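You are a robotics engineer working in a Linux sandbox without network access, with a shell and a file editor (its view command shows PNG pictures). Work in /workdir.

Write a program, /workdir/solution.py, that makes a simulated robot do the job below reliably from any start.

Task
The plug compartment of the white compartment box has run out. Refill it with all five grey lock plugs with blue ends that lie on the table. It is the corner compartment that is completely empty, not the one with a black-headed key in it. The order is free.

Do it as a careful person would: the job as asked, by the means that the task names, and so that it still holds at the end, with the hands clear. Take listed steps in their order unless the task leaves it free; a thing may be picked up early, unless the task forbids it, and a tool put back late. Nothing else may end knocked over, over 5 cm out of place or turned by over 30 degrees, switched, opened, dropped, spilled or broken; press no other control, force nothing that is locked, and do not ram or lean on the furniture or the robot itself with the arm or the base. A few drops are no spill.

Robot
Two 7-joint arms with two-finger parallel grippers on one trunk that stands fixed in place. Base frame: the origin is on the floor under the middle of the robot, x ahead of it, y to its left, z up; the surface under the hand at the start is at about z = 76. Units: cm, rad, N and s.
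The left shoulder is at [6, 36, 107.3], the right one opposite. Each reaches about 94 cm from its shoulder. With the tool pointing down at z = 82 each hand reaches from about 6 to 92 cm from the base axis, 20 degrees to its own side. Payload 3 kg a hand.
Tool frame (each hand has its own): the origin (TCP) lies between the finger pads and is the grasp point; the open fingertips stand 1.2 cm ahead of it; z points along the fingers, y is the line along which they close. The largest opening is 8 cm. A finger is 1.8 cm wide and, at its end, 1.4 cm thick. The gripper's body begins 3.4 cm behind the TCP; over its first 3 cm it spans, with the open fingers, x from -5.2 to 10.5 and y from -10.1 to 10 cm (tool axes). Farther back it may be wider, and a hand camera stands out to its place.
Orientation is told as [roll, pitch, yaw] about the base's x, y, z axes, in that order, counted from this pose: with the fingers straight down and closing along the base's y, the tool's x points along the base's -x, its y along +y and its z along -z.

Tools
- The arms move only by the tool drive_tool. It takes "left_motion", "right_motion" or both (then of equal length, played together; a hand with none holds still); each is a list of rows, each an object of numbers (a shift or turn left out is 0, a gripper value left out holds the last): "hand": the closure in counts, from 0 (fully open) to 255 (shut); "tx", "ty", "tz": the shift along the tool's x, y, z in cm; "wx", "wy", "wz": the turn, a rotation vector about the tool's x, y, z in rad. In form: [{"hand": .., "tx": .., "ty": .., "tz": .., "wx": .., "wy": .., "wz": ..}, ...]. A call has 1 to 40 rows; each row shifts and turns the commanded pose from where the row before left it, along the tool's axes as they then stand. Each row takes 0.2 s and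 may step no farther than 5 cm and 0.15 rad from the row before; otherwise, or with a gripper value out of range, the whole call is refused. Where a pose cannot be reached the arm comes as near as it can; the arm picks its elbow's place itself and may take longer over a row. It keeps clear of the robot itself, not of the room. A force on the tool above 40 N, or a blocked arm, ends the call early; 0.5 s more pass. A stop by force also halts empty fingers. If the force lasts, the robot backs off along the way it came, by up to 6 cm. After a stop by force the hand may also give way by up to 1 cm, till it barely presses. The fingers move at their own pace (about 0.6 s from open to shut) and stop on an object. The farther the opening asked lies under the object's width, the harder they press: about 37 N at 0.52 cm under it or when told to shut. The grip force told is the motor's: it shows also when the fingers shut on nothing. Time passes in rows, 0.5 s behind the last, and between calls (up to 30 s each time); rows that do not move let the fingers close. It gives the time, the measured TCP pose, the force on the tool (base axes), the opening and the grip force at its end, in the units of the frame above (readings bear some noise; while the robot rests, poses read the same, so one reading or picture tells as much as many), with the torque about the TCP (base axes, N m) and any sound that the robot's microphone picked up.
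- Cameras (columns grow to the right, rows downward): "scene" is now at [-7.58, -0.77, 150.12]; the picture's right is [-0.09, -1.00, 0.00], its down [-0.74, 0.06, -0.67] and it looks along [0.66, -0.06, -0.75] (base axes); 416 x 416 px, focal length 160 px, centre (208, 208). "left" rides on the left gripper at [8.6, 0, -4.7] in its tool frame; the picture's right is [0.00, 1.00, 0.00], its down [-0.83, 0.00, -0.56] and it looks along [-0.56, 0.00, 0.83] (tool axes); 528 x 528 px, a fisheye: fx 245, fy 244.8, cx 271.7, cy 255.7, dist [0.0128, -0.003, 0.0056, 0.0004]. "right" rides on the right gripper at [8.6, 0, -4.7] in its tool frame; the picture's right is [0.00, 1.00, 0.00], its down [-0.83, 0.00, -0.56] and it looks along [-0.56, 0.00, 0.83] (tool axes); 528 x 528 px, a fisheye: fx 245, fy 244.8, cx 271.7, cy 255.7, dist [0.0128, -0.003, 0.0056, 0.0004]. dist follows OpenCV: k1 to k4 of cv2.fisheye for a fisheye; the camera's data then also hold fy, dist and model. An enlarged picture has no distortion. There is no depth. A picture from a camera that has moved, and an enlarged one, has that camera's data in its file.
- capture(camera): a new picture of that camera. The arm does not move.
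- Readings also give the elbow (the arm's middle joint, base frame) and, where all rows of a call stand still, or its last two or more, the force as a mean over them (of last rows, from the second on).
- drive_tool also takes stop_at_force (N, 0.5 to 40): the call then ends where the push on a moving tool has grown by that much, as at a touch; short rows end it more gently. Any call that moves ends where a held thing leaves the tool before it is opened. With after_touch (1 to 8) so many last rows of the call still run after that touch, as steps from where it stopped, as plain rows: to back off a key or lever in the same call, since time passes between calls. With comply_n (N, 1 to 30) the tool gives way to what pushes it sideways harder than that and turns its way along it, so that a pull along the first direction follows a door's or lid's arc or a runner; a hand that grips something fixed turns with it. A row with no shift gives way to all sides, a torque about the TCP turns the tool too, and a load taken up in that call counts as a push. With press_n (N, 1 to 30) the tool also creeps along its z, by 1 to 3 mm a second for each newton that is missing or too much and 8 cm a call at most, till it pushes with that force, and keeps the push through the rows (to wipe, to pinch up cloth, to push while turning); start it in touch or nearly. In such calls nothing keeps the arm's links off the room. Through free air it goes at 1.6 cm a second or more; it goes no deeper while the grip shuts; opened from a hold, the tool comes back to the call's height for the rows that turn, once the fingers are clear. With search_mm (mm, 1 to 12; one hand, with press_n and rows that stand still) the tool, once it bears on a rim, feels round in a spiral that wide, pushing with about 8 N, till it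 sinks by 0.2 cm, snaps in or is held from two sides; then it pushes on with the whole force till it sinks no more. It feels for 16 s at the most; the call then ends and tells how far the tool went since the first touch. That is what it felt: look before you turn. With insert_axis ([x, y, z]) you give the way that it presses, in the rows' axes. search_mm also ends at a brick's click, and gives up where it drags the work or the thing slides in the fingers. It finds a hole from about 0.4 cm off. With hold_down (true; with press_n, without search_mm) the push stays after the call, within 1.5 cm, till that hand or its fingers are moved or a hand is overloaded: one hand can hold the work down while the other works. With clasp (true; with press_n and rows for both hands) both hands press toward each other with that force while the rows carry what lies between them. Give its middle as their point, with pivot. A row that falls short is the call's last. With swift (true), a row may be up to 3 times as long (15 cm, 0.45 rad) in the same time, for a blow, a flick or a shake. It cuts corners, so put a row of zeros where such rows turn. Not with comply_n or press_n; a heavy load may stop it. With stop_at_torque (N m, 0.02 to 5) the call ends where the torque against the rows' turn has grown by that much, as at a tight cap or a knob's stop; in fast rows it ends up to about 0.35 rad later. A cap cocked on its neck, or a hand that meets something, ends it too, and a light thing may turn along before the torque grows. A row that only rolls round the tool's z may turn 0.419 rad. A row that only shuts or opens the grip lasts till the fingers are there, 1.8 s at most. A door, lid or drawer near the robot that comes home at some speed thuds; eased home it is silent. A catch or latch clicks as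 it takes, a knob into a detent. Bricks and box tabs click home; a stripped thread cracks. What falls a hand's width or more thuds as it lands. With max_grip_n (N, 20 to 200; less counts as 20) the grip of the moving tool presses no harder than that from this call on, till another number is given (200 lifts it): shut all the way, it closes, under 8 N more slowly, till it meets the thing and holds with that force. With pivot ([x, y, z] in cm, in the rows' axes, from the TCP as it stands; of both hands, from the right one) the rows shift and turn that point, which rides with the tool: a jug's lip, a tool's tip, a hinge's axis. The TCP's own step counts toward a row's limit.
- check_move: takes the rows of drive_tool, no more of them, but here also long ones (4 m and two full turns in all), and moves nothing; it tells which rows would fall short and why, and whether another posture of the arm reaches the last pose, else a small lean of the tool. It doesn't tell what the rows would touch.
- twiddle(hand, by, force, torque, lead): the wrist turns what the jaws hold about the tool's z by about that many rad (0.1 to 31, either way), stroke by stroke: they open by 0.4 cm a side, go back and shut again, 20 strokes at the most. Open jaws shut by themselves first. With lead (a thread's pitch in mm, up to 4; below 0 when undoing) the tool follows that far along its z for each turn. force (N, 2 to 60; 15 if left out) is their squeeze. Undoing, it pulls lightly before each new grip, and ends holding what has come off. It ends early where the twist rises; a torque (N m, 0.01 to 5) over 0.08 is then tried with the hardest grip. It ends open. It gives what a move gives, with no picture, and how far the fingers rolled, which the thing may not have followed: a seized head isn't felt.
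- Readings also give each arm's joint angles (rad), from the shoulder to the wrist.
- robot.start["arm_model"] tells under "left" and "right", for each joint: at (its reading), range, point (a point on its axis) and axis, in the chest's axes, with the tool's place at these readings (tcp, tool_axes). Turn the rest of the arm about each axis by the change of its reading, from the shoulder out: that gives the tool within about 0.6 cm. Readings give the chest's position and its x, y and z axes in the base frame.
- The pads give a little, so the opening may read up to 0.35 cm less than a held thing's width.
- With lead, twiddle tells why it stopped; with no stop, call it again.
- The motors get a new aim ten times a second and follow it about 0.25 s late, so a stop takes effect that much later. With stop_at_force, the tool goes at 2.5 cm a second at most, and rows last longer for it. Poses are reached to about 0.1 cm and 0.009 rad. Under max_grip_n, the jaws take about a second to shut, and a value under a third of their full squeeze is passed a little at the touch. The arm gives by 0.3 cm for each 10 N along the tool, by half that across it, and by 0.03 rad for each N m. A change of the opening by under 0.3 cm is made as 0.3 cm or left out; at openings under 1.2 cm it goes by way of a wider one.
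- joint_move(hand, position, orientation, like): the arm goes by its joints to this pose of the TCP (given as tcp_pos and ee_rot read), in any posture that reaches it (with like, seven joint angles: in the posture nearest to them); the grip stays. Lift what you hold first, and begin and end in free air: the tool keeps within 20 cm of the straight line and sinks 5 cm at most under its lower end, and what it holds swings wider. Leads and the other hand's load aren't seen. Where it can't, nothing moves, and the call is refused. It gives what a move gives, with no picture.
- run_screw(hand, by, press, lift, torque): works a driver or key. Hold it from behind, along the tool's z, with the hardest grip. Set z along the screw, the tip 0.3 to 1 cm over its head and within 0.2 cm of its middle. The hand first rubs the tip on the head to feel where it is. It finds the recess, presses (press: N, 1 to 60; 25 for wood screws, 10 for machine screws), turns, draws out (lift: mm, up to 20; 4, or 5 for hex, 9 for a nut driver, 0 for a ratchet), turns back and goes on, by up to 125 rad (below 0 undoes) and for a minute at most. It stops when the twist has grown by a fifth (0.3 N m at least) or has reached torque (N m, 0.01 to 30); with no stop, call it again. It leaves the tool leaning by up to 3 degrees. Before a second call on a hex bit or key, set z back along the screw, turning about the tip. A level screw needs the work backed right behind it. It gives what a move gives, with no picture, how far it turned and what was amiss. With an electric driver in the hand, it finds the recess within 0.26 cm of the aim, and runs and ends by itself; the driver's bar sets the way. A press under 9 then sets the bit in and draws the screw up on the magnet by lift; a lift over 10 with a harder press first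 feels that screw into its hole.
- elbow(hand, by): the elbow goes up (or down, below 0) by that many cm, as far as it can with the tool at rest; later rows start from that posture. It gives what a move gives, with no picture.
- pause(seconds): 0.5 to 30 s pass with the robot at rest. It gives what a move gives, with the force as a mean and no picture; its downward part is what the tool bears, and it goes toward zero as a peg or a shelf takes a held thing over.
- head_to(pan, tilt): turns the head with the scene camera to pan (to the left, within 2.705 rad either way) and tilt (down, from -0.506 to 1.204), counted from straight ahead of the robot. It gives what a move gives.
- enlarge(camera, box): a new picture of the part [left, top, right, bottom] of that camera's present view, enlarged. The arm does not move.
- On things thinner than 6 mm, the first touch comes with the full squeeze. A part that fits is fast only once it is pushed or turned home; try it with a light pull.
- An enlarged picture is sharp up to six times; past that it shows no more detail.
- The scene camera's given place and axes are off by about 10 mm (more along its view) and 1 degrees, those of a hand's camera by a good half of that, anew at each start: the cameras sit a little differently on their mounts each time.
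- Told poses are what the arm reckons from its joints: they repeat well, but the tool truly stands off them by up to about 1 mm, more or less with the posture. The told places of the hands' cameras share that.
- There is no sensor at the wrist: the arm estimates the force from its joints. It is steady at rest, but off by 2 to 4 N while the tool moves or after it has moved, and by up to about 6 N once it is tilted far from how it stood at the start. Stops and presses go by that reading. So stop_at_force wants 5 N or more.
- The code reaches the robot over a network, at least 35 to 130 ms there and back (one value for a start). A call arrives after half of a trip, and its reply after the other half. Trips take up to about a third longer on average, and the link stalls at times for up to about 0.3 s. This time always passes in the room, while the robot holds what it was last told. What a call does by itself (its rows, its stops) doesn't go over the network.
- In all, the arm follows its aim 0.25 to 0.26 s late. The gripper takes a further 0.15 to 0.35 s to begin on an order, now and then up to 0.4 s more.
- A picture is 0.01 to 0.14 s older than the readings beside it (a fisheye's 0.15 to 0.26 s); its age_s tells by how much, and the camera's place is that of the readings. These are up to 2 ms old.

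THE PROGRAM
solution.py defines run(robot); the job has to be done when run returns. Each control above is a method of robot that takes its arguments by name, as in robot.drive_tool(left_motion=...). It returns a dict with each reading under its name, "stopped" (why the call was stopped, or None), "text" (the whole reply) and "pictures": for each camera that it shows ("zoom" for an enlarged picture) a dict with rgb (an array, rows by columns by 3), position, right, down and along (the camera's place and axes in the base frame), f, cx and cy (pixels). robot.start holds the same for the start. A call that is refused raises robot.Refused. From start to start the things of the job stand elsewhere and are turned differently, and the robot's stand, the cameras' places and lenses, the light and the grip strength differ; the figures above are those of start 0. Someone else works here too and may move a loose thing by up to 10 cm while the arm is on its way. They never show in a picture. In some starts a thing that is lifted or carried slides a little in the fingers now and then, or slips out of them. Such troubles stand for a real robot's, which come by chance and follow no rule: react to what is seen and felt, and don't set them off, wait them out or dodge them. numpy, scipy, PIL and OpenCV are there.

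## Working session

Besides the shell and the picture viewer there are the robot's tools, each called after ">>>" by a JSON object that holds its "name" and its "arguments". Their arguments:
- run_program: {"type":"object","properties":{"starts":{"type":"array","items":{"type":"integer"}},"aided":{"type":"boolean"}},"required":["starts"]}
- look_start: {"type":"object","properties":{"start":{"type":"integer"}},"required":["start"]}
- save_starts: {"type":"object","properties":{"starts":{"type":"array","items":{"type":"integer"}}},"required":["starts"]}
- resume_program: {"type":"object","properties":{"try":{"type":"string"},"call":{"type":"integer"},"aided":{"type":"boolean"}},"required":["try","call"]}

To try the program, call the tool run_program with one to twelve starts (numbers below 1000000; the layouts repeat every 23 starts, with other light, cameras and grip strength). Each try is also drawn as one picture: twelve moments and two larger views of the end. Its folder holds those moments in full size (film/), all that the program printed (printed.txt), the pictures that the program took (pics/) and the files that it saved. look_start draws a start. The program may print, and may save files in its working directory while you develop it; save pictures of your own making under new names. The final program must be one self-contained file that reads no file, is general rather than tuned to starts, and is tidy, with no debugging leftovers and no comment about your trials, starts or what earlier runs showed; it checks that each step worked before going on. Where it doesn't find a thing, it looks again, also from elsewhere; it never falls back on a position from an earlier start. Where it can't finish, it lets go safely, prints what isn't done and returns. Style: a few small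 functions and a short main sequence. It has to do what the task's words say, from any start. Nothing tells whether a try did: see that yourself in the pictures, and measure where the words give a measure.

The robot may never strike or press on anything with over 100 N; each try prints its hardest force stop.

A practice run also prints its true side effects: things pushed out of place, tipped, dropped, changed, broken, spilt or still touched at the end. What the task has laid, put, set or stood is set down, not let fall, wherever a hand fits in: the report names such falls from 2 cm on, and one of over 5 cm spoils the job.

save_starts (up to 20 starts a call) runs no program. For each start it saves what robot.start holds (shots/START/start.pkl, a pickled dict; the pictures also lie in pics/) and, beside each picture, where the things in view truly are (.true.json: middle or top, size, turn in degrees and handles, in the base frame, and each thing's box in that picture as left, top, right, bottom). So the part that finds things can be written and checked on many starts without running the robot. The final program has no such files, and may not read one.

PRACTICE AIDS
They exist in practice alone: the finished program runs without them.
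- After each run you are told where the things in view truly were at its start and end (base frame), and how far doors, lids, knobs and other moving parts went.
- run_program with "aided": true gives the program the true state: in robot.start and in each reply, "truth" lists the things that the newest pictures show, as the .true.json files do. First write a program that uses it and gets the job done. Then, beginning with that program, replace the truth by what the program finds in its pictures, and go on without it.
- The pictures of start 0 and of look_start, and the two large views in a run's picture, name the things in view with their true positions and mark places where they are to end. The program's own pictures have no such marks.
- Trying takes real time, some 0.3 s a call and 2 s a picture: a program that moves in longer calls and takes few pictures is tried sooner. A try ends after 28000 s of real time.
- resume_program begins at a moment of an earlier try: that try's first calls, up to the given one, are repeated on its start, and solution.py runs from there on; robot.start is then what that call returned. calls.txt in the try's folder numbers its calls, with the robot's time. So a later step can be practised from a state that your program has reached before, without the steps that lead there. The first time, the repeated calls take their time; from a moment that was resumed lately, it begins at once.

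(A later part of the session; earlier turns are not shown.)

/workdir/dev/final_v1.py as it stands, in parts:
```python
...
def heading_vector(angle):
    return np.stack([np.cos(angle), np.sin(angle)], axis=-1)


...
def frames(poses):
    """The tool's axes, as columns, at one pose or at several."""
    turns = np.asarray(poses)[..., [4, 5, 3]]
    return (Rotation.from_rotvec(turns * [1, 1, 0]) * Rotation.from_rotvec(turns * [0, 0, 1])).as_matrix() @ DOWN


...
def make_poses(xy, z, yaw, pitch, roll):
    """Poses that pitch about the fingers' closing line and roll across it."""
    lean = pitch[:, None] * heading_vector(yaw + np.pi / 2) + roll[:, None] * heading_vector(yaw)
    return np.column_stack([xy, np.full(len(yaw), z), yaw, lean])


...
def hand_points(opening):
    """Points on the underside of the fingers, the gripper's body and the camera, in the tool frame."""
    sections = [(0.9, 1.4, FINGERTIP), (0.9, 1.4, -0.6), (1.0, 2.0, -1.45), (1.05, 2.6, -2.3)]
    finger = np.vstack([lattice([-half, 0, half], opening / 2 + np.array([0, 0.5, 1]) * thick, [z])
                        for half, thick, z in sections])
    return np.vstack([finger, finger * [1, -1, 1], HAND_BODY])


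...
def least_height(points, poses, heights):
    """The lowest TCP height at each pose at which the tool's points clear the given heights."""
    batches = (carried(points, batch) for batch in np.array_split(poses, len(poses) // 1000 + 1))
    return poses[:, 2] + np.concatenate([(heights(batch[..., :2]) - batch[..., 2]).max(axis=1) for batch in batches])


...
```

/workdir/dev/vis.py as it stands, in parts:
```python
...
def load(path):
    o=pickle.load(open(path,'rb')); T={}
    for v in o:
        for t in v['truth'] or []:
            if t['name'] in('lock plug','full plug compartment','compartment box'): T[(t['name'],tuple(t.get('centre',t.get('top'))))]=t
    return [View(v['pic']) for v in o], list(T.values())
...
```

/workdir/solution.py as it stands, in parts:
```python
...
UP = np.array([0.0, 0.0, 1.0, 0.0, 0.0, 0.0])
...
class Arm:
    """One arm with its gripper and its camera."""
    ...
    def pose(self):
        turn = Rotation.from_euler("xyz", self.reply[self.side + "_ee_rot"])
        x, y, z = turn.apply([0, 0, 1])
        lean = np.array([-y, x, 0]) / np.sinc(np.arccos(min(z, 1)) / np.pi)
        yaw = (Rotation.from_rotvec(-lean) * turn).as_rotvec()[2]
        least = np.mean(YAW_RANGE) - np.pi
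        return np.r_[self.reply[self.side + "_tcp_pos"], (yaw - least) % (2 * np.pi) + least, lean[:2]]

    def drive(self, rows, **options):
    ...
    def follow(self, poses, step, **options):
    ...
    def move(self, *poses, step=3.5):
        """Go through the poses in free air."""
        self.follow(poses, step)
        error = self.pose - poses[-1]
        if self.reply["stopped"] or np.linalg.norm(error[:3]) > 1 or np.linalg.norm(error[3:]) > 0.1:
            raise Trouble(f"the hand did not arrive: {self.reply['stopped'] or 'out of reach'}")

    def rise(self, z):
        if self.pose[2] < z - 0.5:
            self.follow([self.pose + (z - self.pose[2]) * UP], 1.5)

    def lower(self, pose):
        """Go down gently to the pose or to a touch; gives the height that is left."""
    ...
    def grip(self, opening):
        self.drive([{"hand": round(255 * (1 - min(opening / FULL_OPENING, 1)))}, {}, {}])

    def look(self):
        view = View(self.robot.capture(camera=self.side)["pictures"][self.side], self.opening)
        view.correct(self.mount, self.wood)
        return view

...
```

View /tmp/ends.png

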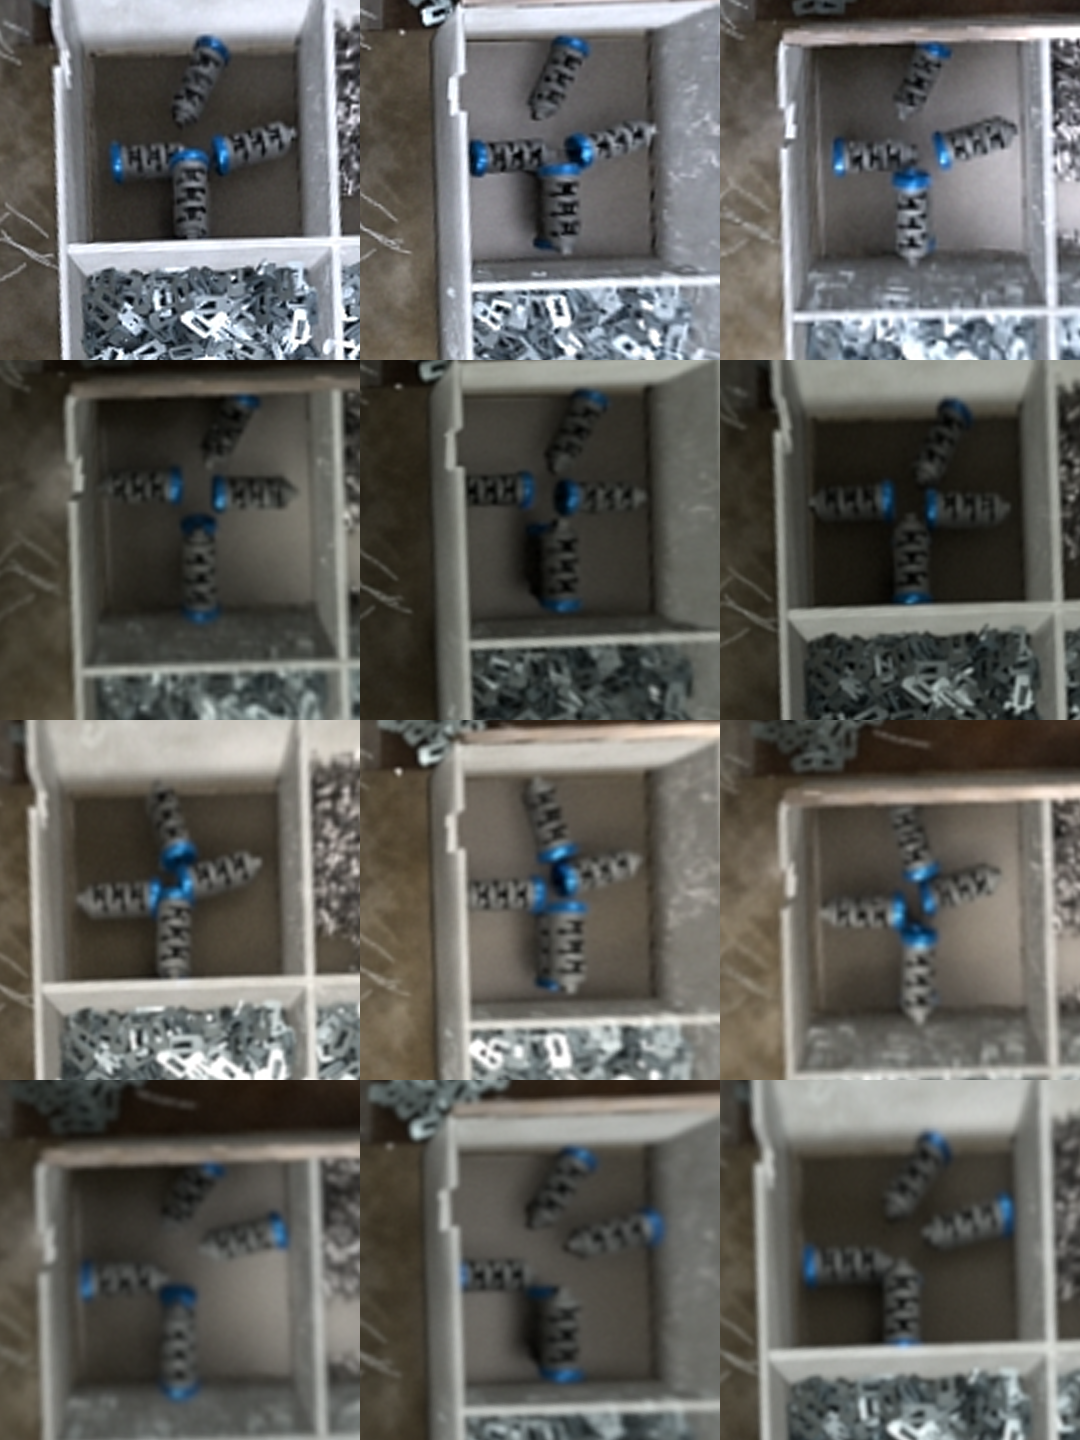

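>>> {"name": "look_start", "arguments": {"start": 22}}

```text
clock: 0.0
left_tcp_pos: [54.69, 32.56, 111.8]
left_ee_rot: [0.0, 0.0, 0.0]
left_ft_force: [0.0, 0.0, 0.0]
left_ft_torque: [0.0, 0.0, 0.0]
left_gripper_width: 7.99
left_finger_force: 0.0
left_joint angles: [-0.009, -0.213, 0.073, 2.183, 0.017, 1.169, 0.058]
left_elbow: [7.4, 35.41, 139.9]
right_tcp_pos: [41.04, -59.07, 106.11]
right_ee_rot: [0.0, 0.002, 0.002]
right_ft_force: [0.0, 0.0, 0.0]
right_ft_torque: [0.0, 0.0, 0.0]
right_gripper_width: 7.99
right_finger_force: 0.1
right_joint angles: [-0.585, -0.375, 0.002, 2.492, 0.0, 1.026, -0.585]
right_elbow: [2.8, -33.8, 139.7]
chest position: [0.01, 0.02, 107.3]
chest axes: [[1.0, 0.0, 0.0], [0.0, 1.0, 0.0], [0.0, 0.0, 1.0]]
head pan, tilt: [0.023, 0.642]
pictures: runs/019_start22/pics/000_scene.png, runs/019_start22/pics/000_right.png, runs/019_start22/pics/000_left.png
```

View /workdir/runs/018_start1034/film.png

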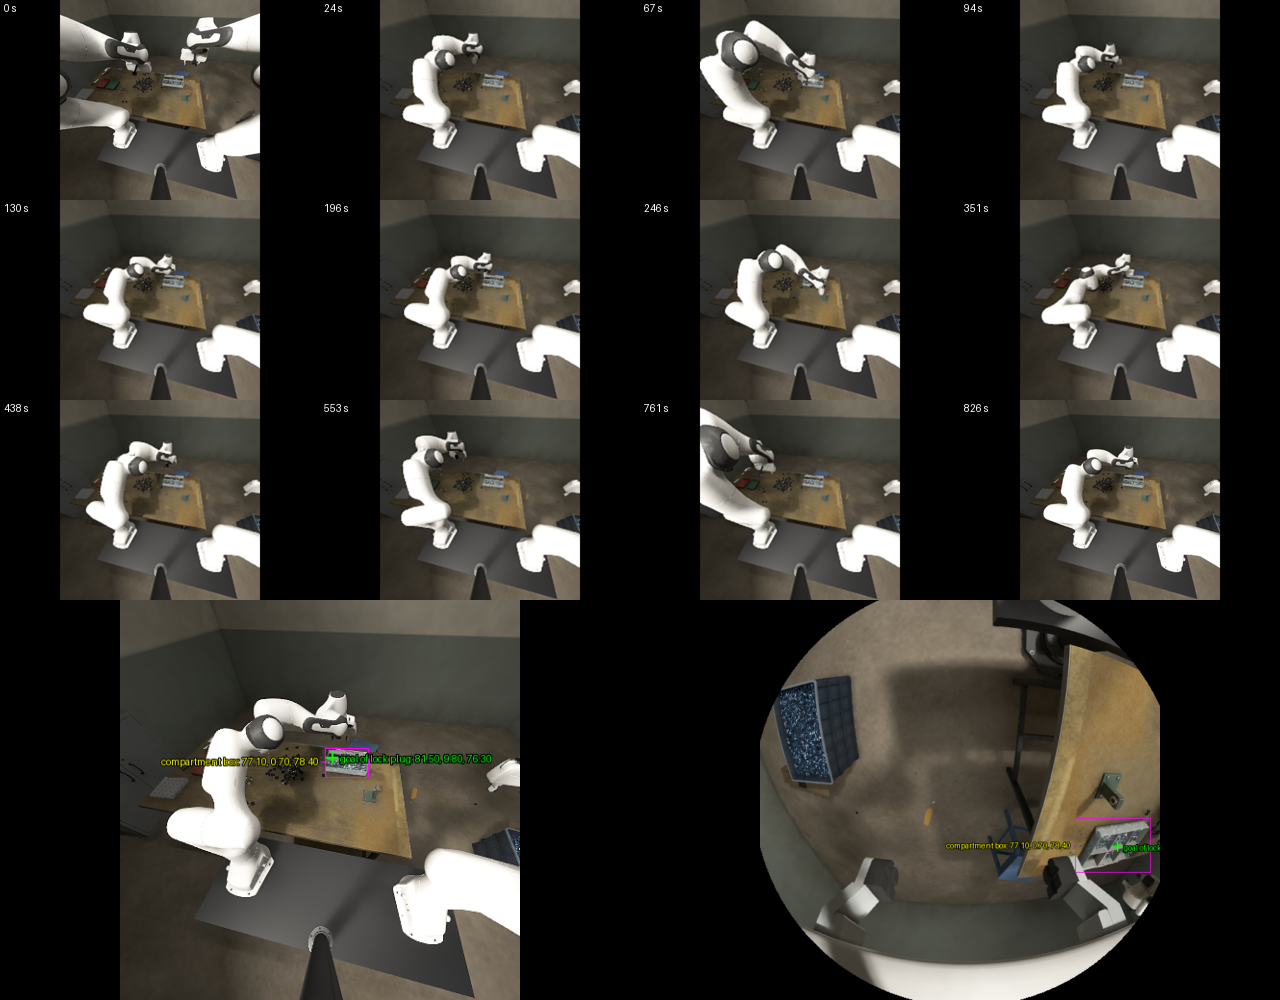

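```bash
cd /workdir && cat > /tmp/rect.py <<'E'
import sys, json, glob, numpy as np, cv2
from PIL import Image
def rect(path, centre, half=6.0, z=77.0, n=360):
    j=json.load(open(path[:-4]+'.json')); im=np.array(Image.open(path).convert('RGB'))
    ax=np.column_stack([j[k] for k in ('right','down','along')]); eye=np.array(j['position'])
    t=np.linspace(half,-half,n); X,Y=np.meshgrid(t+centre[0],t+centre[1],indexing='ij')
    P=np.dstack([X,Y,np.full(X.shape,z)]); x,y,zz=np.moveaxis((P-eye)@ax,-1,0)
    r=np.hypot(x,y)+1e-9; a=np.arctan2(r,zz); s=a*np.polyval(np.r_[j['dist'][::-1],1],a**2)/r
    f=j.get('f',j.get('fx'))
    return cv2.remap(im,np.float32(j['cx']+f*s*x),np.float32(j['cy']+j['fy']*s*y),cv2.INTER_CUBIC), eye
E
cat > /tmp/b.py <<'E'
import sys; sys.path.insert(0,'/tmp')
from rect import *
pics=sorted(glob.glob('runs/018_start1034/pics/*_left.png'))
E=np.array([json.load(open(p[:-4]+'.json'))['position'] for p in pics])
i=np.argsort(np.linalg.norm(E[:,:2]-[93,3],axis=1))
print([(pics[k][-12:],E[k]) for k in i[:6]])
k2=np.argsort(np.linalg.norm(E[:,:2]-[70,0],axis=1)-E[:,2])[0]
a=rect(pics[i[0]],(84,3),18,76,640)[0]; b=rect(pics[k2],(70,0),30,76,640)[0]
im=np.hstack([a,b]); Image.fromarray(np.uint8(255*(im/255.)**0.7)).save('/tmp/b.png')
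E
python3 /tmp/b.py; python3 - <<'E'
import pickle,glob
f=glob.glob('/workdir/shots/*/start.pkl')[0]
s=pickle.load(open(f,'rb')); import pprint; pprint.pprint(s['arm_model']['left'],width=200)
E
```

```text
[('301_left.png', array([89.98,  7.8 , 98.69])), ('347_left.png', array([89.86,  7.83, 98.77])), ('392_left.png', array([89.89,  7.86, 98.7 ])), ('052_left.png', array([89.92,  7.88, 98.68])), ('228_left.png', array([89.97,  7.98, 98.69])), ('434_left.png', array([89.98,  7.99, 98.64]))]
{'at': [-0.07592, -0.4215, 0.0391, 2.55062, 0.01868, 1.01142, -0.05079],
 'axis': [[0.0, 0.0, -1.0], [-0.0758, 0.9971, 0.0], [0.4079, 0.031, -0.9125], [-0.0403, 0.9991, 0.016], [-0.8469, -0.0426, 0.53], [-0.0502, 0.9987, 0.0001], [-0.0008, -0.0001, 1.0]],
 'point': [[6.0, 36.0, 0.0], [6.0, 36.0, 0.0], [-6.89, 35.02, 28.84], [0.64, 35.27, 32.21], [37.53, 36.97, 18.85], [37.53, 36.97, 18.85], [46.33, 37.41, 8.16]],
 'range': [[-2.86234, 2.86234], [-1.72788, 1.72788], [-2.86234, 2.86234], [0.10472, 3.03687], [-2.86234, 2.86234], [-0.57596, 3.12414], [-3.64774, 2.07694]],
 'slides': [False, False, False, False, False, False, False],
 'tcp': [46.34, 37.42, -1.84],
 'tool_axes': [[-1.0, 0.0005, -0.0008], [0.0005, 1.0, 0.0001], [0.0008, 0.0001, -1.0]]}
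```

View /tmp/b.png

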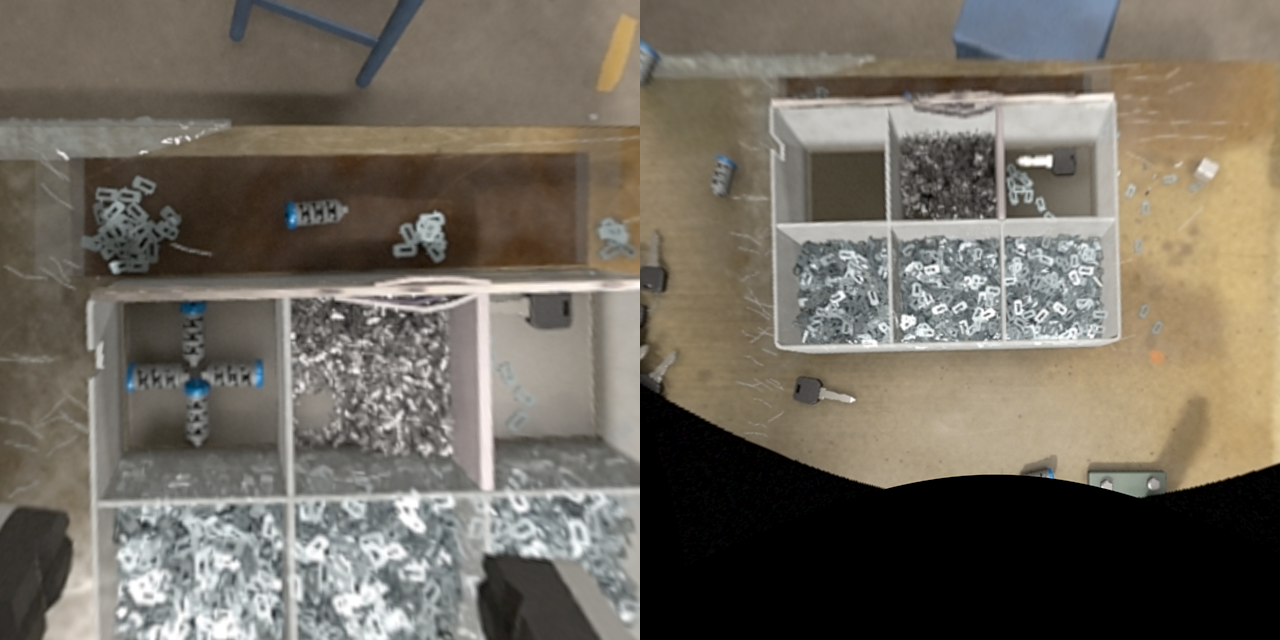

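```bash
cd /workdir && cat build.sh dev/build.sh 2>/dev/null | head -20; cat dev/wrap.py; cat dev/offline.py | head -60; grep -n "" runs/018_start1034/calls.txt | sed -n '150,200p' | cut -d: -f2 | tr '\n' '|'
```

```text
#!/bin/bash
cd /workdir/dev
if [ "$1" = dev ]; then cat p[0-9]_*.py wrap.py > ../solution.py; else cat p[0-9]_*.py | grep -v '\.dbg = ' > ../solution.py; fi
python3 -c "import ast;ast.parse(open('/workdir/solution.py').read())"; wc -l ../solution.py


# ---- dev logging
import pickle, time, traceback
LOG = []
T0 = time.time()
def _t(arm): return '%.0f/%.0f' % (arm.reply['clock'], time.time() - T0)
class Cap(BaseException): pass
def _wrap(owner, name, after):
    fn = owner[name] if isinstance(owner, dict) else getattr(owner, name)
    def w(*a, **k):
        try:
            r = fn(*a, **k)
        except Trouble as e:
            try: after(w, 'TROUBLE', *a)
            except Exception: pass
            raise
        try: after(w, r, *a)
        except Exception as e: print('dbgerr', name, e)
        return r
    if isinstance(owner, dict): owner[name] = w
    else: setattr(owner, name, w)
np.set_printoptions(suppress=True, linewidth=200, precision=2)
G = globals()
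TAG = ['survey']
def _look(w, v, arm):
    if arm.reply['clock'] > 1000 or time.time() - T0 > 3300: raise Cap
    LOG.append(dict(tag=TAG[0], pic=v.picture, rd={k: x for k, x in arm.reply.items() if k not in ('pictures', 'truth')}, truth=None))
_wrap(Arm, 'look', _look)
def _tagged(owner, name, tag):
    fn = owner[name] if isinstance(owner, dict) else getattr(owner, name)
    def w(*a, **k):
        old = TAG[0]; TAG[0] = tag
        try: return fn(*a, **k)
        finally: TAG[0] = old
    if isinstance(owner, dict): owner[name] = w
    else: setattr(owner, name, w)
_tagged(G, 'inspect', 'plug'); _tagged(Bench, 'look_at_box', 'box'); _tagged(G, 'lay_in_compartment', 'overbox'); _tagged(G, 'lay_aside', 'aside'); _tagged(G, 'pick', 'hover')
def _survey(w, r, b, wide):
    print('S', _t(b.arm), b.arm.mount[:3], 'tab %.2f' % b.table, 'box%.2f' % G['find_box'].dbg, 'full', b.dbg * 10, 'cell', b.box.middle(b.cell), 'heads', *(np.round(h, 1) for h in b.loose or []))
_wrap(Bench, 'survey', _survey)
def _pick(w, r, b, plug, g):
    d = G['plug_is_there'].dbg
    print('P', _t(b.arm), plug.centre, '%.0f' % np.degrees(plug.heading), 'q', g.pose[2:], g.opening, 'c%.1f' % min(G['plan_grasp'].dbg),
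          'hov%.1f/%.1f' % d, 'e%.2f' % np.linalg.norm((b.arm.pose - g.pose)[:3]), 'w', b.arm.opening, r or '')
_wrap(G, 'pick', _pick)
def _set(w, r, b, pose):
    print('  D', pose[:2] - b.box.middle(b.cell), pose[2:], 'c%.1f d%.1f' % G['plan_release'].dbg, 'rim%.2f' % G['box_is_there'].dbg, 'left%.2f' % LEFT[0], '' if r is True else r)
_wrap(G, 'set_down', _set)
LEFT = [0]
def _lower(w, r, arm, pose): LEFT[0] = r
_wrap(Arm, 'lower', _lower)
def _rim(w, r, *a):
    if not r: print('  rim low', G['box_is_there'].dbg)
_wrap(G, 'box_is_there', _rim)
def _follow(w, r, arm, poses, step):
    e = arm.pose - poses[-1]
    if step > 0.4 and (arm.reply['stopped'] or np.linalg.norm(e[:3]) > 0.4 or np.linalg.norm(e[3:]) > 0.04): print('  !follow', _t(arm), poses[-1], e, (arm.reply['stopped'] or '')[:150], arm.opening, arm.reply['left_joint angles'])
_wrap(Arm, 'follow', _follow)
_drive = Arm.drive
def drive(arm, rows, **o):
    z = arm.pose[2]
    _drive(arm, rows, **o)
    f = np.array(arm.reply[arm.side + '_ft_force'])
    if (arm.reply['stopped'] and 'as much as was asked' not in arm.reply['stopped']) or np.linalg.norm(f) > 9: print('   stop', '%.0f' % arm.reply['clock'], 'z%.2f>%.2f' % (z, arm.pose[2]), np.round(f), 'grip' if 'hand' in rows[0] else '', (arm.reply['stopped'] or '')[:STOPLEN])
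STOPLEN = 200
Arm.drive = drive
_run = run
def run(robot):
    try: _run(robot)
    except Cap: print('CAP')
    except Exception: traceback.print_exc(file=__import__('sys').stdout)
    pickle.dump(LOG, open('log.pkl', 'wb'))
import sys,pickle,glob,time,os,warnings
import numpy as np, cv2
np.set_printoptions(suppress=True,linewidth=200,precision=2)
def module():
    ns={}
    src=''.join(open(f).read() for f in sorted(glob.glob('/workdir/dev/p[0-9]_*.py')))
    exec(compile(src,'parts','exec'),ns); return ns
S=module(); globals().update({k:v for k,v in S.items() if not k.startswith('__')})
def loadlog(path):
    o=pickle.load(open(path,'rb'))
    V=[View(v['pic'],v['rd']['left_gripper_width']) for v in o]
    for v,e in zip(V,o): v.tag=e.get('tag','survey'); v.truth=e['truth'] or []; v.rd=e['rd']
    Sv=[]
    for v in V:
        if v.tag!='survey': break
        Sv.append(v)
    f=path+'.mount.npy'
    if os.path.exists(f): m=np.load(f)
    else:
        t=time.time(); pairs=match_table(Sv,76.0); m,pts=fit_mount(Sv,pairs,76.0); np.save(f,m); print('cal',len(pairs),len(pts),m[:3],np.degrees(m[3:]),time.time()-t)
    wood=np.median(np.array([v.logs[60:300,120:420] for v in Sv]).reshape(-1,3),axis=0)
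    for v in V: v.correct(m,wood)
    return V,Sv
def truth_plugs(vs):
    T={}
    for v in vs:
        for t in v.truth:
            if t['name']=='lock plug': T[tuple(np.round(np.array(t['centre'])/0.6))]=t
    return list(T.values())
def groups(V,tag):
    P=[v for v in V if v.tag==tag]; return [P[k:k+3] for k in range(0,len(P),3)]
def report(vs,heads,T,near=None):
    out=[]
    for h in heads:
        if near is not None and np.linalg.norm(h[:2]-near[:2])>9: continue
        p=fit_plug(vs,h,76.0); sc=np.array(fit_plug.dbg)
        if p is None: out.append(f'REJ{h}{sc}'); continue
        t=min(T,key=lambda t:np.linalg.norm(t['centre']-p.centre)); e=p.centre-t['centre']
        if np.linalg.norm(e)>1.5: out.append(f'FALSE{h}{sc}'); continue
        da=(np.degrees(p.heading)-t['yaw']+90)%180-90
        out.append('(%.2f %.2f z%.1f a%.0f s%.1f/%.1f)'%(e[0],e[1],h[2]-76,da,*sc))
    return ' '.join(out)
150 368.4 s drive_tool|151 371.4 s drive_tool|152 373.5 s drive_tool|153 375.7 s drive_tool|154 379.3 s drive_tool|155 379.5 s capture|156 382.3 s drive_tool|157 382.4 s capture|158 385.1 s drive_tool|159 387.3 s drive_tool|160 390.5 s joint_move|161 392.1 s drive_tool|162 392.3 s capture|163 394.7 s drive_tool|164 394.9 s capture|165 397.5 s drive_tool|166 397.7 s capture|167 400.3 s drive_tool|168 400.4 s capture|169 404.3 s drive_tool|170 404.4 s capture|171 408.3 s drive_tool|172 408.4 s capture|173 411.1 s drive_tool|174 411.2 s capture|175 413.8 s drive_tool|176 414.0 s capture|177 416.2 s drive_tool|178 416.3 s capture|179 419.4 s drive_tool|180 419.5 s capture|181 423.4 s drive_tool|182 423.5 s capture|183 430.1 s drive_tool|184 430.3 s capture|185 434.1 s drive_tool|186 434.2 s capture|187 438.1 s drive_tool|188 438.2 s capture|189 441.4 s drive_tool|190 441.5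 s capture|191 445.4 s drive_tool|192 445.5 s capture|193 449.4 s drive_tool|194 449.5 s capture|195 452.5 s drive_tool|196 455.4 s drive_tool|197 455.5 s capture|198 459.3 s drive_tool|199 459.5 s capture|200 463.3 s drive_tool|
```

```bash
cd /workdir && cat > /tmp/g.py <<'E'
import sys; sys.path.insert(0,'/workdir/dev')
import final_v1 as S, numpy as np
def stretch(poses):
    axis = S.frames(poses)[..., 2]
    arm = poses[..., :3] - S.WRIST_BEHIND * axis - S.SHOULDER
    along, aside = np.sum(arm * axis, axis=-1), np.linalg.norm(np.cross(arm, axis), axis=-1)
    return np.hypot(along, aside - S.WRIST_ASIDE)
c=np.array([90.0,3.3,76.67]); h=np.radians(-84)
for turn in (90,80,70):
  for pitch in (45,48,51):
    for off in (0,1,2):
      out=[]
      for shift in (0,0.35,0.6):
        yaw=np.array([h+np.radians(turn)-np.pi])
        xy=c[:2]+shift*S.heading_vector(yaw)+off*S.heading_vector(yaw-np.pi/2)
        best=None
        for sg in (1,-1):
            p=S.make_poses(xy,0,yaw,np.radians([sg*pitch]),np.zeros(1))
            p[:,2]=S.least_height(S.hand_points(7.8),p,lambda xy:76.15)
            s=stretch(p)[0]
            if best is None or s<best[0]: best=(s,p[0])
        loc=(c-best[1][:3])@S.frames(best[1])
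        out.append(f"st {best[0]:.2f} loc {loc.round(2)}")
      print(turn,pitch,off,' | '.join(out))
E
python3 /tmp/g.py
```

```text
90 45 0 st 73.05 loc [-0.68 -0.    0.68] | st 72.76 loc [-0.43 -0.    0.93] | st 72.55 loc [-0.26 -0.    1.11]
90 45 1 st 72.58 loc [-0.68  1.    0.68] | st 72.29 loc [-0.43  1.    0.93] | st 72.08 loc [-0.26  1.    1.11]
90 45 2 st 72.12 loc [-0.68  2.    0.68] | st 71.83 loc [-0.43  2.    0.93] | st 71.61 loc [-0.26  2.    1.11]
90 48 0 st 72.87 loc [-0.71 -0.    0.64] | st 72.58 loc [-0.47 -0.    0.9 ] | st 72.37 loc [-0.31 -0.    1.08]
90 48 1 st 72.40 loc [-0.71  1.    0.64] | st 72.11 loc [-0.47  1.    0.9 ] | st 71.90 loc [-0.31  1.    1.08]
90 48 2 st 71.95 loc [-0.71  2.    0.64] | st 71.65 loc [-0.47  2.    0.9 ] | st 71.44 loc [-0.31  2.    1.08]
90 51 0 st 72.73 loc [-0.73 -0.    0.59] | st 72.44 loc [-0.51 -0.    0.86] | st 72.23 loc [-0.35 -0.    1.05]
90 51 1 st 72.27 loc [-0.73  1.    0.59] | st 71.97 loc [-0.51  1.    0.86] | st 71.76 loc [-0.35  1.    1.05]
90 51 2 st 71.82 loc [-0.73  2.    0.59] | st 71.52 loc [-0.51  2.    0.86] | st 71.31 loc [-0.35  2.    1.05]
80 45 0 st 72.65 loc [-0.68 -0.    0.68] | st 72.33 loc [-0.43 -0.    0.93] | st 72.10 loc [-0.26 -0.    1.11]
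80 45 1 st 72.35 loc [-0.68  1.    0.68] | st 72.03 loc [-0.43  1.    0.93] | st 71.80 loc [-0.26  1.    1.11]
80 45 2 st 72.07 loc [-0.68  2.    0.68] | st 71.75 loc [-0.43  2.    0.93] | st 71.52 loc [-0.26  2.    1.11]
80 48 0 st 72.52 loc [-0.71 -0.    0.64] | st 72.20 loc [-0.47 -0.    0.9 ] | st 71.97 loc [-0.31 -0.    1.08]
80 48 1 st 72.23 loc [-0.71  1.    0.64] | st 71.91 loc [-0.47  1.    0.9 ] | st 71.68 loc [-0.31  1.    1.08]
80 48 2 st 71.95 loc [-0.71  2.    0.64] | st 71.63 loc [-0.47  2.    0.9 ] | st 71.40 loc [-0.31  2.    1.08]
80 51 0 st 72.44 loc [-0.73 -0.    0.59] | st 72.12 loc [-0.51 -0.    0.86] | st 71.90 loc [-0.35 -0.    1.05]
80 51 1 st 72.16 loc [-0.73  1.    0.59] | st 71.84 loc [-0.51  1.    0.86] | st 71.61 loc [-0.35  1.    1.05]
80 51 2 st 71.88 loc [-0.73  2.    0.59] | st 71.56 loc [-0.51  2.    0.86] | st 71.34 loc [-0.35  2.    1.05]
70 45 0 st 72.49 loc [-0.68 -0.    0.68] | st 72.16 loc [-0.43 -0.    0.93] | st 71.92 loc [-0.26 -0.    1.11]
70 45 1 st 72.37 loc [-0.68  1.    0.68] | st 72.04 loc [-0.43  1.    0.93] | st 71.80 loc [-0.26  1.    1.11]
70 45 2 st 72.26 loc [-0.68  2.    0.68] | st 71.93 loc [-0.43  2.    0.93] | st 71.69 loc [-0.26  2.    1.11]
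70 48 0 st 72.42 loc [-0.71 -0.    0.64] | st 72.09 loc [-0.47 -0.    0.9 ] | st 71.85 loc [-0.31 -0.    1.08]
70 48 1 st 72.30 loc [-0.71  1.    0.64] | st 71.97 loc [-0.47  1.    0.9 ] | st 71.73 loc [-0.31  1.    1.08]
70 48 2 st 72.19 loc [-0.71  2.    0.64] | st 71.86 loc [-0.47  2.    0.9 ] | st 71.63 loc [-0.31  2.    1.08]
70 51 0 st 72.42 loc [-0.73 -0.    0.59] | st 72.09 loc [-0.51 -0.    0.86] | st 71.86 loc [-0.35 -0.    1.05]
70 51 1 st 72.31 loc [-0.73  1.    0.59] | st 71.98 loc [-0.51  1.    0.86] | st 71.74 loc [-0.35  1.    1.05]
70 51 2 st 72.21 loc [-0.73  2.    0.59] | st 71.88 loc [-0.51  2.    0.86] | st 71.64 loc [-0.35  2.    1.05]
```

```bash
cd /workdir && cp dev/final_v1.py solution.py && cat >> solution.py <<'E'


def run(robot):
    np.set_printoptions(suppress=True, linewidth=200, precision=2)
    R, arm = Arm(robot, "right"), Arm(robot, "left")
    R.follow([np.r_[R.pose[:2], 108, 0, 0, 0], np.array([60, -45, 105, 0.8, 0, 0]), np.array([78, -30, 88, np.pi / 2, 0.55, 0])], 3.5)
    print('right', R.pose, R.reply['stopped'])
    def snap(tag):
        r = arm.reply
        print(tag, 'clock %.0f' % r['clock'], arm.pose, 'w', arm.opening, 'F', r['left_ft_force'], 'T', r['left_ft_torque'], 'q', r['left_joint angles'], (r['stopped'] or '')[:100])
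        robot.enlarge(camera="right", box=[150, 60, 400, 310])
    hold = np.array([77.1, 0.7, 80.3, np.radians(-89), 0, 0])
    arm.grip(2.0)
    arm.move(np.r_[arm.pose[:2], 100, 0, 0, 0], hold + 15 * UP, hold + 4 * UP)
    print('left', arm.lower(hold)); snap('at hold')
    arm.grip(0); snap('gripped')
    arm.follow([hold + 2 * UP], 0.3); arm.drive([{}] * 5); snap('lifted')
    goal = hold + [-11, -2, 0, 0, 0, 0]
    arm.follow([goal + 2 * UP], 0.6); snap('moved')
    print('left', arm.lower(goal)); snap('down')
    arm.grip(2.0); snap('open')
    arm.rise(95)
    # grasp of the far plug
    c, h = np.array([90.0, 3.3, 76.67]), np.radians(-84)
    yaw = np.array([h + np.radians(85) - np.pi])
    xy = c[:2] + 0.35 * heading_vector(yaw) + 2.0 * heading_vector(yaw - np.pi / 2)
    p = min((make_poses(xy, 0, yaw, np.radians([s * 49]), np.zeros(1)) for s in (1, -1)), key=lambda p: -frames(p)[0, 0, 2])
    p[:, 2] = least_height(hand_points(8), p, lambda xy: 76.15)
    p = p[0]; print('grasp', p)
    arm.grip(8)
    axis = frames(p)[:, 2]
    hover = p + np.r_[7 * axis / axis[2], 0, 0, 0]
    arm.follow([hover + 10 * UP, hover], 3.5); snap('hover'); arm.look()
    arm.follow([p + 5 * UP], 2); snap('over')
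    print('left', arm.lower(p)); snap('at plug'); arm.look()
    arm.grip(0); snap('closed'); arm.look()
    arm.rise(86); snap('up'); arm.look()
E
echo ok
```

```text
ok
```

>>> {"name": "run_program", "arguments": {"starts": [22], "aided": true}}

```text
start 22: the program ran to its end; ended at 62 s after 33 calls; force stops 0; side effects: sorter was pushed out of place; picture: runs/020_start22/film.png
truly, at the start (base frame, cm): full plug compartment top [81.5, 9.8, 76.3], turned 91.0 degrees; lock plug middle [93.3, 29.0, 76.7], turned 151.0 degrees; lock plug middle [83.1, 21.7, 76.7], turned 163.0 degrees; lock plug middle [55.3, -7.1, 76.7], turned 104.0 degrees; lock plug middle [45.6, 20.1, 76.7], turned 101.0 degrees; key pair middle [62.4, 36.4, 79.4], turned 172.0 degrees; key pair middle [60.4, 34.3, 78.2], turned -49.0 degrees; second key middle [56.7, 34.2, 77.3], turned to 52.3 degrees (shut -150.0, open 150.0); second key middle [55.9, 37.8, 77.2], turned to -37.2 degrees (shut -150.0, open 150.0); key middle [58.9, 34.5, 77.5], turned -149.0 degrees; second key middle [64.6, 38.7, 78.7], turned to 37.5 degrees (shut -150.0, open 150.0); key pair middle [62.6, 35.9, 77.6], turned 106.0 degrees; second key middle [67.6, 37.6, 79.4], turned to 47.5 degrees (shut -150.0, open 150.0); key pair middle [57.7, 31.1, 76.3], turned -62.0 degrees; second key middle [51.8, 35.4, 76.4], turned to 5.3 degrees (shut -150.0, open 150.0); key pair middle [66.5, 37.0, 78.9], turned -111.0 degrees
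truly, at the end (base frame, cm): lock plug middle [90.0, 3.3, 76.7], turned -84.0 degrees; lock plug middle [93.3, 29.0, 76.7], turned 151.0 degrees; lock plug middle [83.1, 21.7, 76.7], turned 163.0 degrees; lock plug middle [45.6, 20.1, 76.7], turned 101.0 degrees; high-window wafer middle [89.8, 11.3, 76.2], turned -137.0 degrees; high-window wafer middle [89.0, 11.5, 76.3], turned -119.0 degrees; high-window wafer middle [88.9, 12.3, 76.3], turned -136.0 degrees; raised-window wafer middle [88.7, -2.0, 76.2], turned 21.0 degrees; raised-window wafer middle [88.0, -1.8, 76.1], turned -84.0 degrees; high-window wafer middle [87.8, 12.4, 76.1], turned 1.0 degrees; high-window wafer middle [88.3, 13.0, 76.4], turned -28.0 degrees; high-window wafer middle [91.5, 12.9, 76.1], turned -113.0 degrees; high-window wafer middle [88.9, 13.0, 76.3], turned 125.0 degrees; high-window wafer middle [90.0, 13.3, 76.1], turned 47.0 degrees; raised-window wafer middle [89.0, -3.0, 76.5], turned 162.0 degrees; raised-window wafer middle [89.1, -3.0, 76.4], turned 79.0 degrees
truly, parts that move: second key turns from -150 (shut) to 150 (open) degrees: 52.3 at the start, 52.3 to 52.3 on the way, 52.3 at the end; second key turns from -150 (shut) to 150 (open) degrees: -37.2 at the start, -37.2 to -37.2 on the way, -37.2 at the end; second key turns from -150 (shut) to 150 (open) degrees: 37.5 at the start, 37.5 to 37.5 on the way, 37.5 at the end; second key turns from -150 (shut) to 150 (open) degrees: 47.5 at the start, 47.5 to 47.5 on the way, 47.5 at the end; second key turns from -150 (shut) to 150 (open) degrees: 5.3 at the start, 5.3 to 5.3 on the way, 5.3 at the end; second key turns from -150 (shut) to 150 (open) degrees: 32.5 at the start, 32.5 to 32.5 on the way, 32.5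 at the end; second key turns from -150 (shut) to 150 (open) degrees: 24.1 at the start, 24.1 to 24.1 on the way, 24.1 at the end; second key turns from -150 (shut) to 150 (open) degrees: -2.8 at the start, -2.8 to -2.8 on the way, -2.8 at the end
right [ 77.97 -30.05  87.99   1.57   0.55  -0.  ] None
left 0.04000000000000625
at hold clock 19 [77.03  0.68 80.34 -1.55  0.   -0.  ] w 2.01 F [0.4, 1.2, 0.3] T [-0.15, 0.17, 0.01] q [0.335, 1.225, 0.271, 0.822, -0.284, 1.121, -0.998] 
gripped clock 20 [77.04  0.68 80.34 -1.55  0.   -0.  ] w 0.31 F [1.2, 0.5, 0.4] T [-0.1, 0.18, 0.15] q [0.335, 1.227, 0.269, 0.819, -0.283, 1.124, -0.995] 
lifted clock 25 [77.17  0.7  82.28 -1.56 -0.   -0.  ] w 0.31 F [0.3, 0.4, -13.6] T [0.01, -0.46, 0.01] q [0.328, 1.194, 0.278, 0.831, -0.279, 1.145, -1.012] 
moved clock 31 [66.12 -1.47 82.2  -1.55  0.    0.01] w 0.31 F [-0.4, 0.5, -15.1] T [0.04, -0.37, 0.02] q [0.312, 0.834, 0.302, 1.511, -0.297, 0.848, -0.833] 
left 0.23000000000000398
down clock 35 [66.15 -1.27 80.53 -1.55  0.01  0.01] w 0.31 F [0.1, -0.3, -12.3] T [0.05, -0.28, 0.06] q [0.318, 0.864, 0.291, 1.503, -0.305, 0.829, -0.831] stopped in row 16 (left hand): the force on the tool changed by as much as was asked; the commanded 
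open clock 36 [66.15 -1.27 80.54 -1.55  0.01 -0.  ] w 2.01 F [0.2, 1.5, 0.3] T [-0.17, 0.11, 0.01] q [0.319, 0.86, 0.288, 1.51, -0.311, 0.819, -0.826] 
grasp [89.62  5.29 77.62 -3.12  0.01 -0.86]
hover clock 47 [81.55  5.19 84.55 -3.12  0.02 -0.85] w 7.99 F [0.3, -0.3, -1.4] T [0.13, 0.01, -0.09] q [0.407, 0.96, -0.079, 1.344, -1.417, 0.243, -1.422] 
over clock 49 [89.59  5.23 82.56 -3.13  0.01 -0.85] w 7.99 F [0.0, 0.3, -1.8] T [0.1, 0.06, 0.0] q [0.278, 1.33, 0.129, 0.796, -1.124, 0.365, -1.929] 
left 4.833490543010896
at plug clock 58 [90.53  5.36 82.45 -3.11  0.01 -0.89] w 7.99 F [1.3, -0.3, 0.6] T [0.14, 0.09, 0.02] q [0.286, 1.403, 0.119, 0.681, -1.1, 0.361, -1.941] stopped in row 11 (left hand): the arm was blocked (forearm on something outside); the commanded pos
closed clock 60 [90.53  5.33 82.48 -3.11  0.01 -0.89] w 0.0 F [0.1, -0.9, 1.1] T [0.17, 0.07, 0.08] q [0.286, 1.403, 0.119, 0.679, -1.1, 0.361, -1.943] 
up clock 62 [90.56  5.34 85.95 -3.11  0.01 -0.89] w 0.0 F [1.8, -0.3, -1.2] T [0.23, 0.13, -0.09] q [0.279, 1.29, 0.119, 0.798, -1.107, 0.363, -1.929]
```

```bash
cd /workdir && ls runs/020_start22/pics | grep png | tr '\n' ' '; python3 - <<'E'
import glob
from PIL import Image
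fs=sorted(glob.glob('/workdir/runs/020_start22/pics/*zoom*.png'))
ims=[Image.open(f).convert('RGB').resize((420,420)) for f in fs]
sel=[ims[i] for i in (0,2,4,6,7,8)]
W=Image.new('RGB',(1260,840))
for k,i in enumerate(sel): W.paste(i,(k%3*420,k//3*420))
W.save('/tmp/m.png')
E
```

```text
000_left.png 000_right.png 000_scene.png 008_zoom.png 010_zoom.png 014_zoom.png 017_zoom.png 019_zoom.png 022_zoom.png 027_zoom.png 028_left.png 030_zoom.png 034_zoom.png 035_left.png 038_zoom.png 039_left.png 041_zoom.png 042_left.png 
```

View /tmp/m.png

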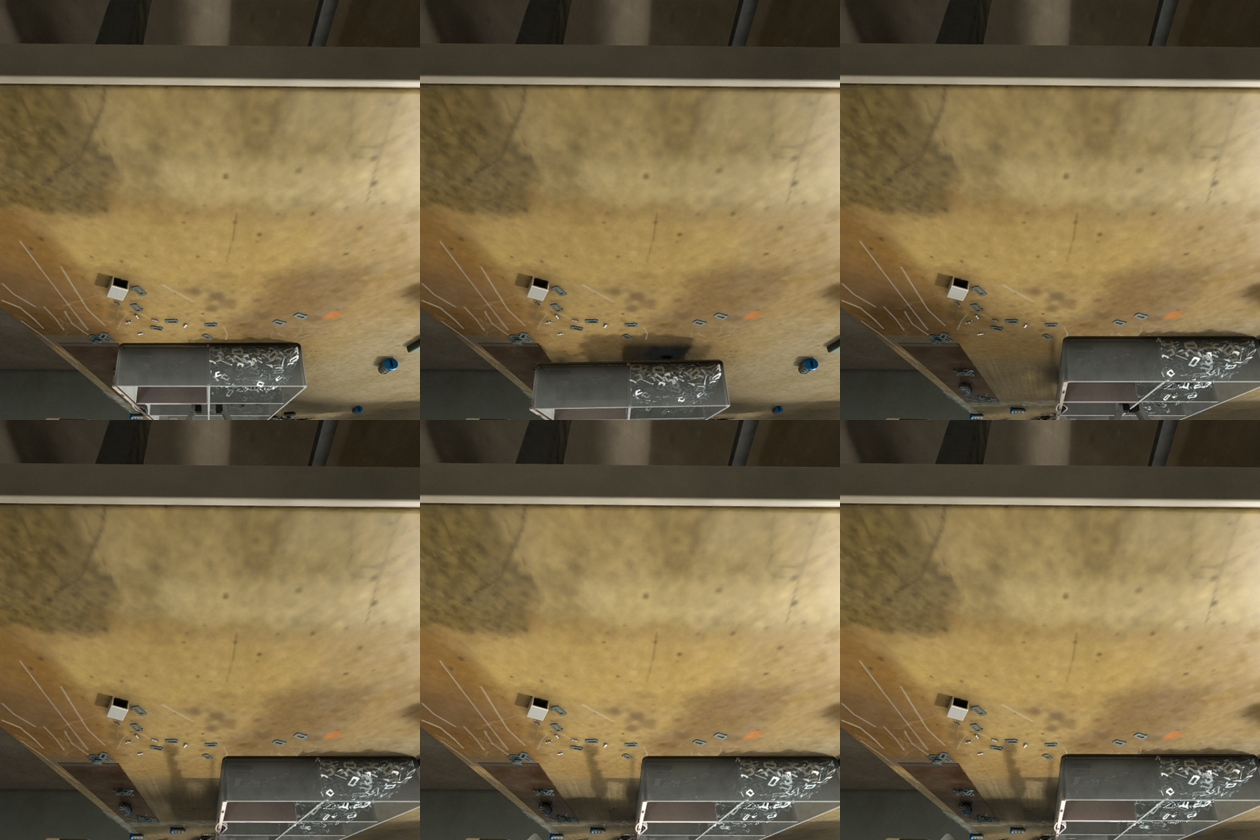

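```bash
cd /workdir && cat > /tmp/fk.py <<'E'
import pickle,glob,numpy as np
from scipy.spatial.transform import Rotation as Ro
np.set_printoptions(suppress=True,precision=1,linewidth=200)
M=pickle.load(open(glob.glob('/workdir/shots/*/start.pkl')[0],'rb'))['arm_model']['left']
def fk(q):
    R=np.eye(3); t=np.zeros(3); P=[]; A=[]
    for i in range(7):
        p=np.array(M['point'][i]); a=np.array(M['axis'][i])
        P.append(R@p+t+[0,0,107.3]); A.append(R@a)
        r=Ro.from_rotvec(a*(q[i]-M['at'][i])).as_matrix()
        t=R@(p-r@p)+t; R=R@r
    return np.array(P),np.array(A),R@np.array(M['tcp'])+t+[0,0,107.3]
if __name__=='__main__':
  for q in ([0.278, 1.33, 0.129, 0.796, -1.124, 0.365, -1.929],[0.286, 1.403, 0.119, 0.681, -1.1, 0.361, -1.941]):
    P,A,T=fk(q); print('elbow',P[3],'wrist',P[5],'j6 axis',A[5].round(2)*10,'j7',P[6],'tcp',T, 'stretch',np.linalg.norm(P[5]-P[1]))
E
python3 /tmp/fk.py; ls runs/020_start22/film; python3 - <<'E'
import glob
from PIL import Image
fs=sorted(glob.glob('/workdir/runs/020_start22/film/*'))
im=Image.open(fs[10]); print(im.size)
a=im.convert('RGB'); w=a.size[0]
a=a.crop((int(w*.25),int(w*.2),int(w*.75),int(w*.6))).resize((800,640),Image.LANCZOS)
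b=Image.open('/workdir/runs/020_start22/pics/035_left.png').convert('RGB')
W=Image.new('RGB',(1330,640)); W.paste(a,(0,0)); W.paste(b,(800,0)); W.save('/tmp/m.png')
E
```

```text
elbow [ 37.1  26.  106.9] wrist [71.8 13.2 93.8] j6 axis [6.1 3.6 7.1] j7 [82.   5.1 89.1] tcp [89.6  5.2 82.5] stretch 70.97032987237007
elbow [ 36.9  25.9 104.5] wrist [72.3 13.3 93. ] j6 axis [5.8 3.8 7.2] j7 [82.8  5.3 88.8] tcp [90.5  5.3 82.5] stretch 71.52506812944505
00_0s.png
01_7s.png
02_12s.png
03_19s.png
04_25s.png
05_31s.png
06_31s.png
07_36s.png
08_47s.png
09_55s.png
10_60s.png
11_62s.png
(640, 400)
```

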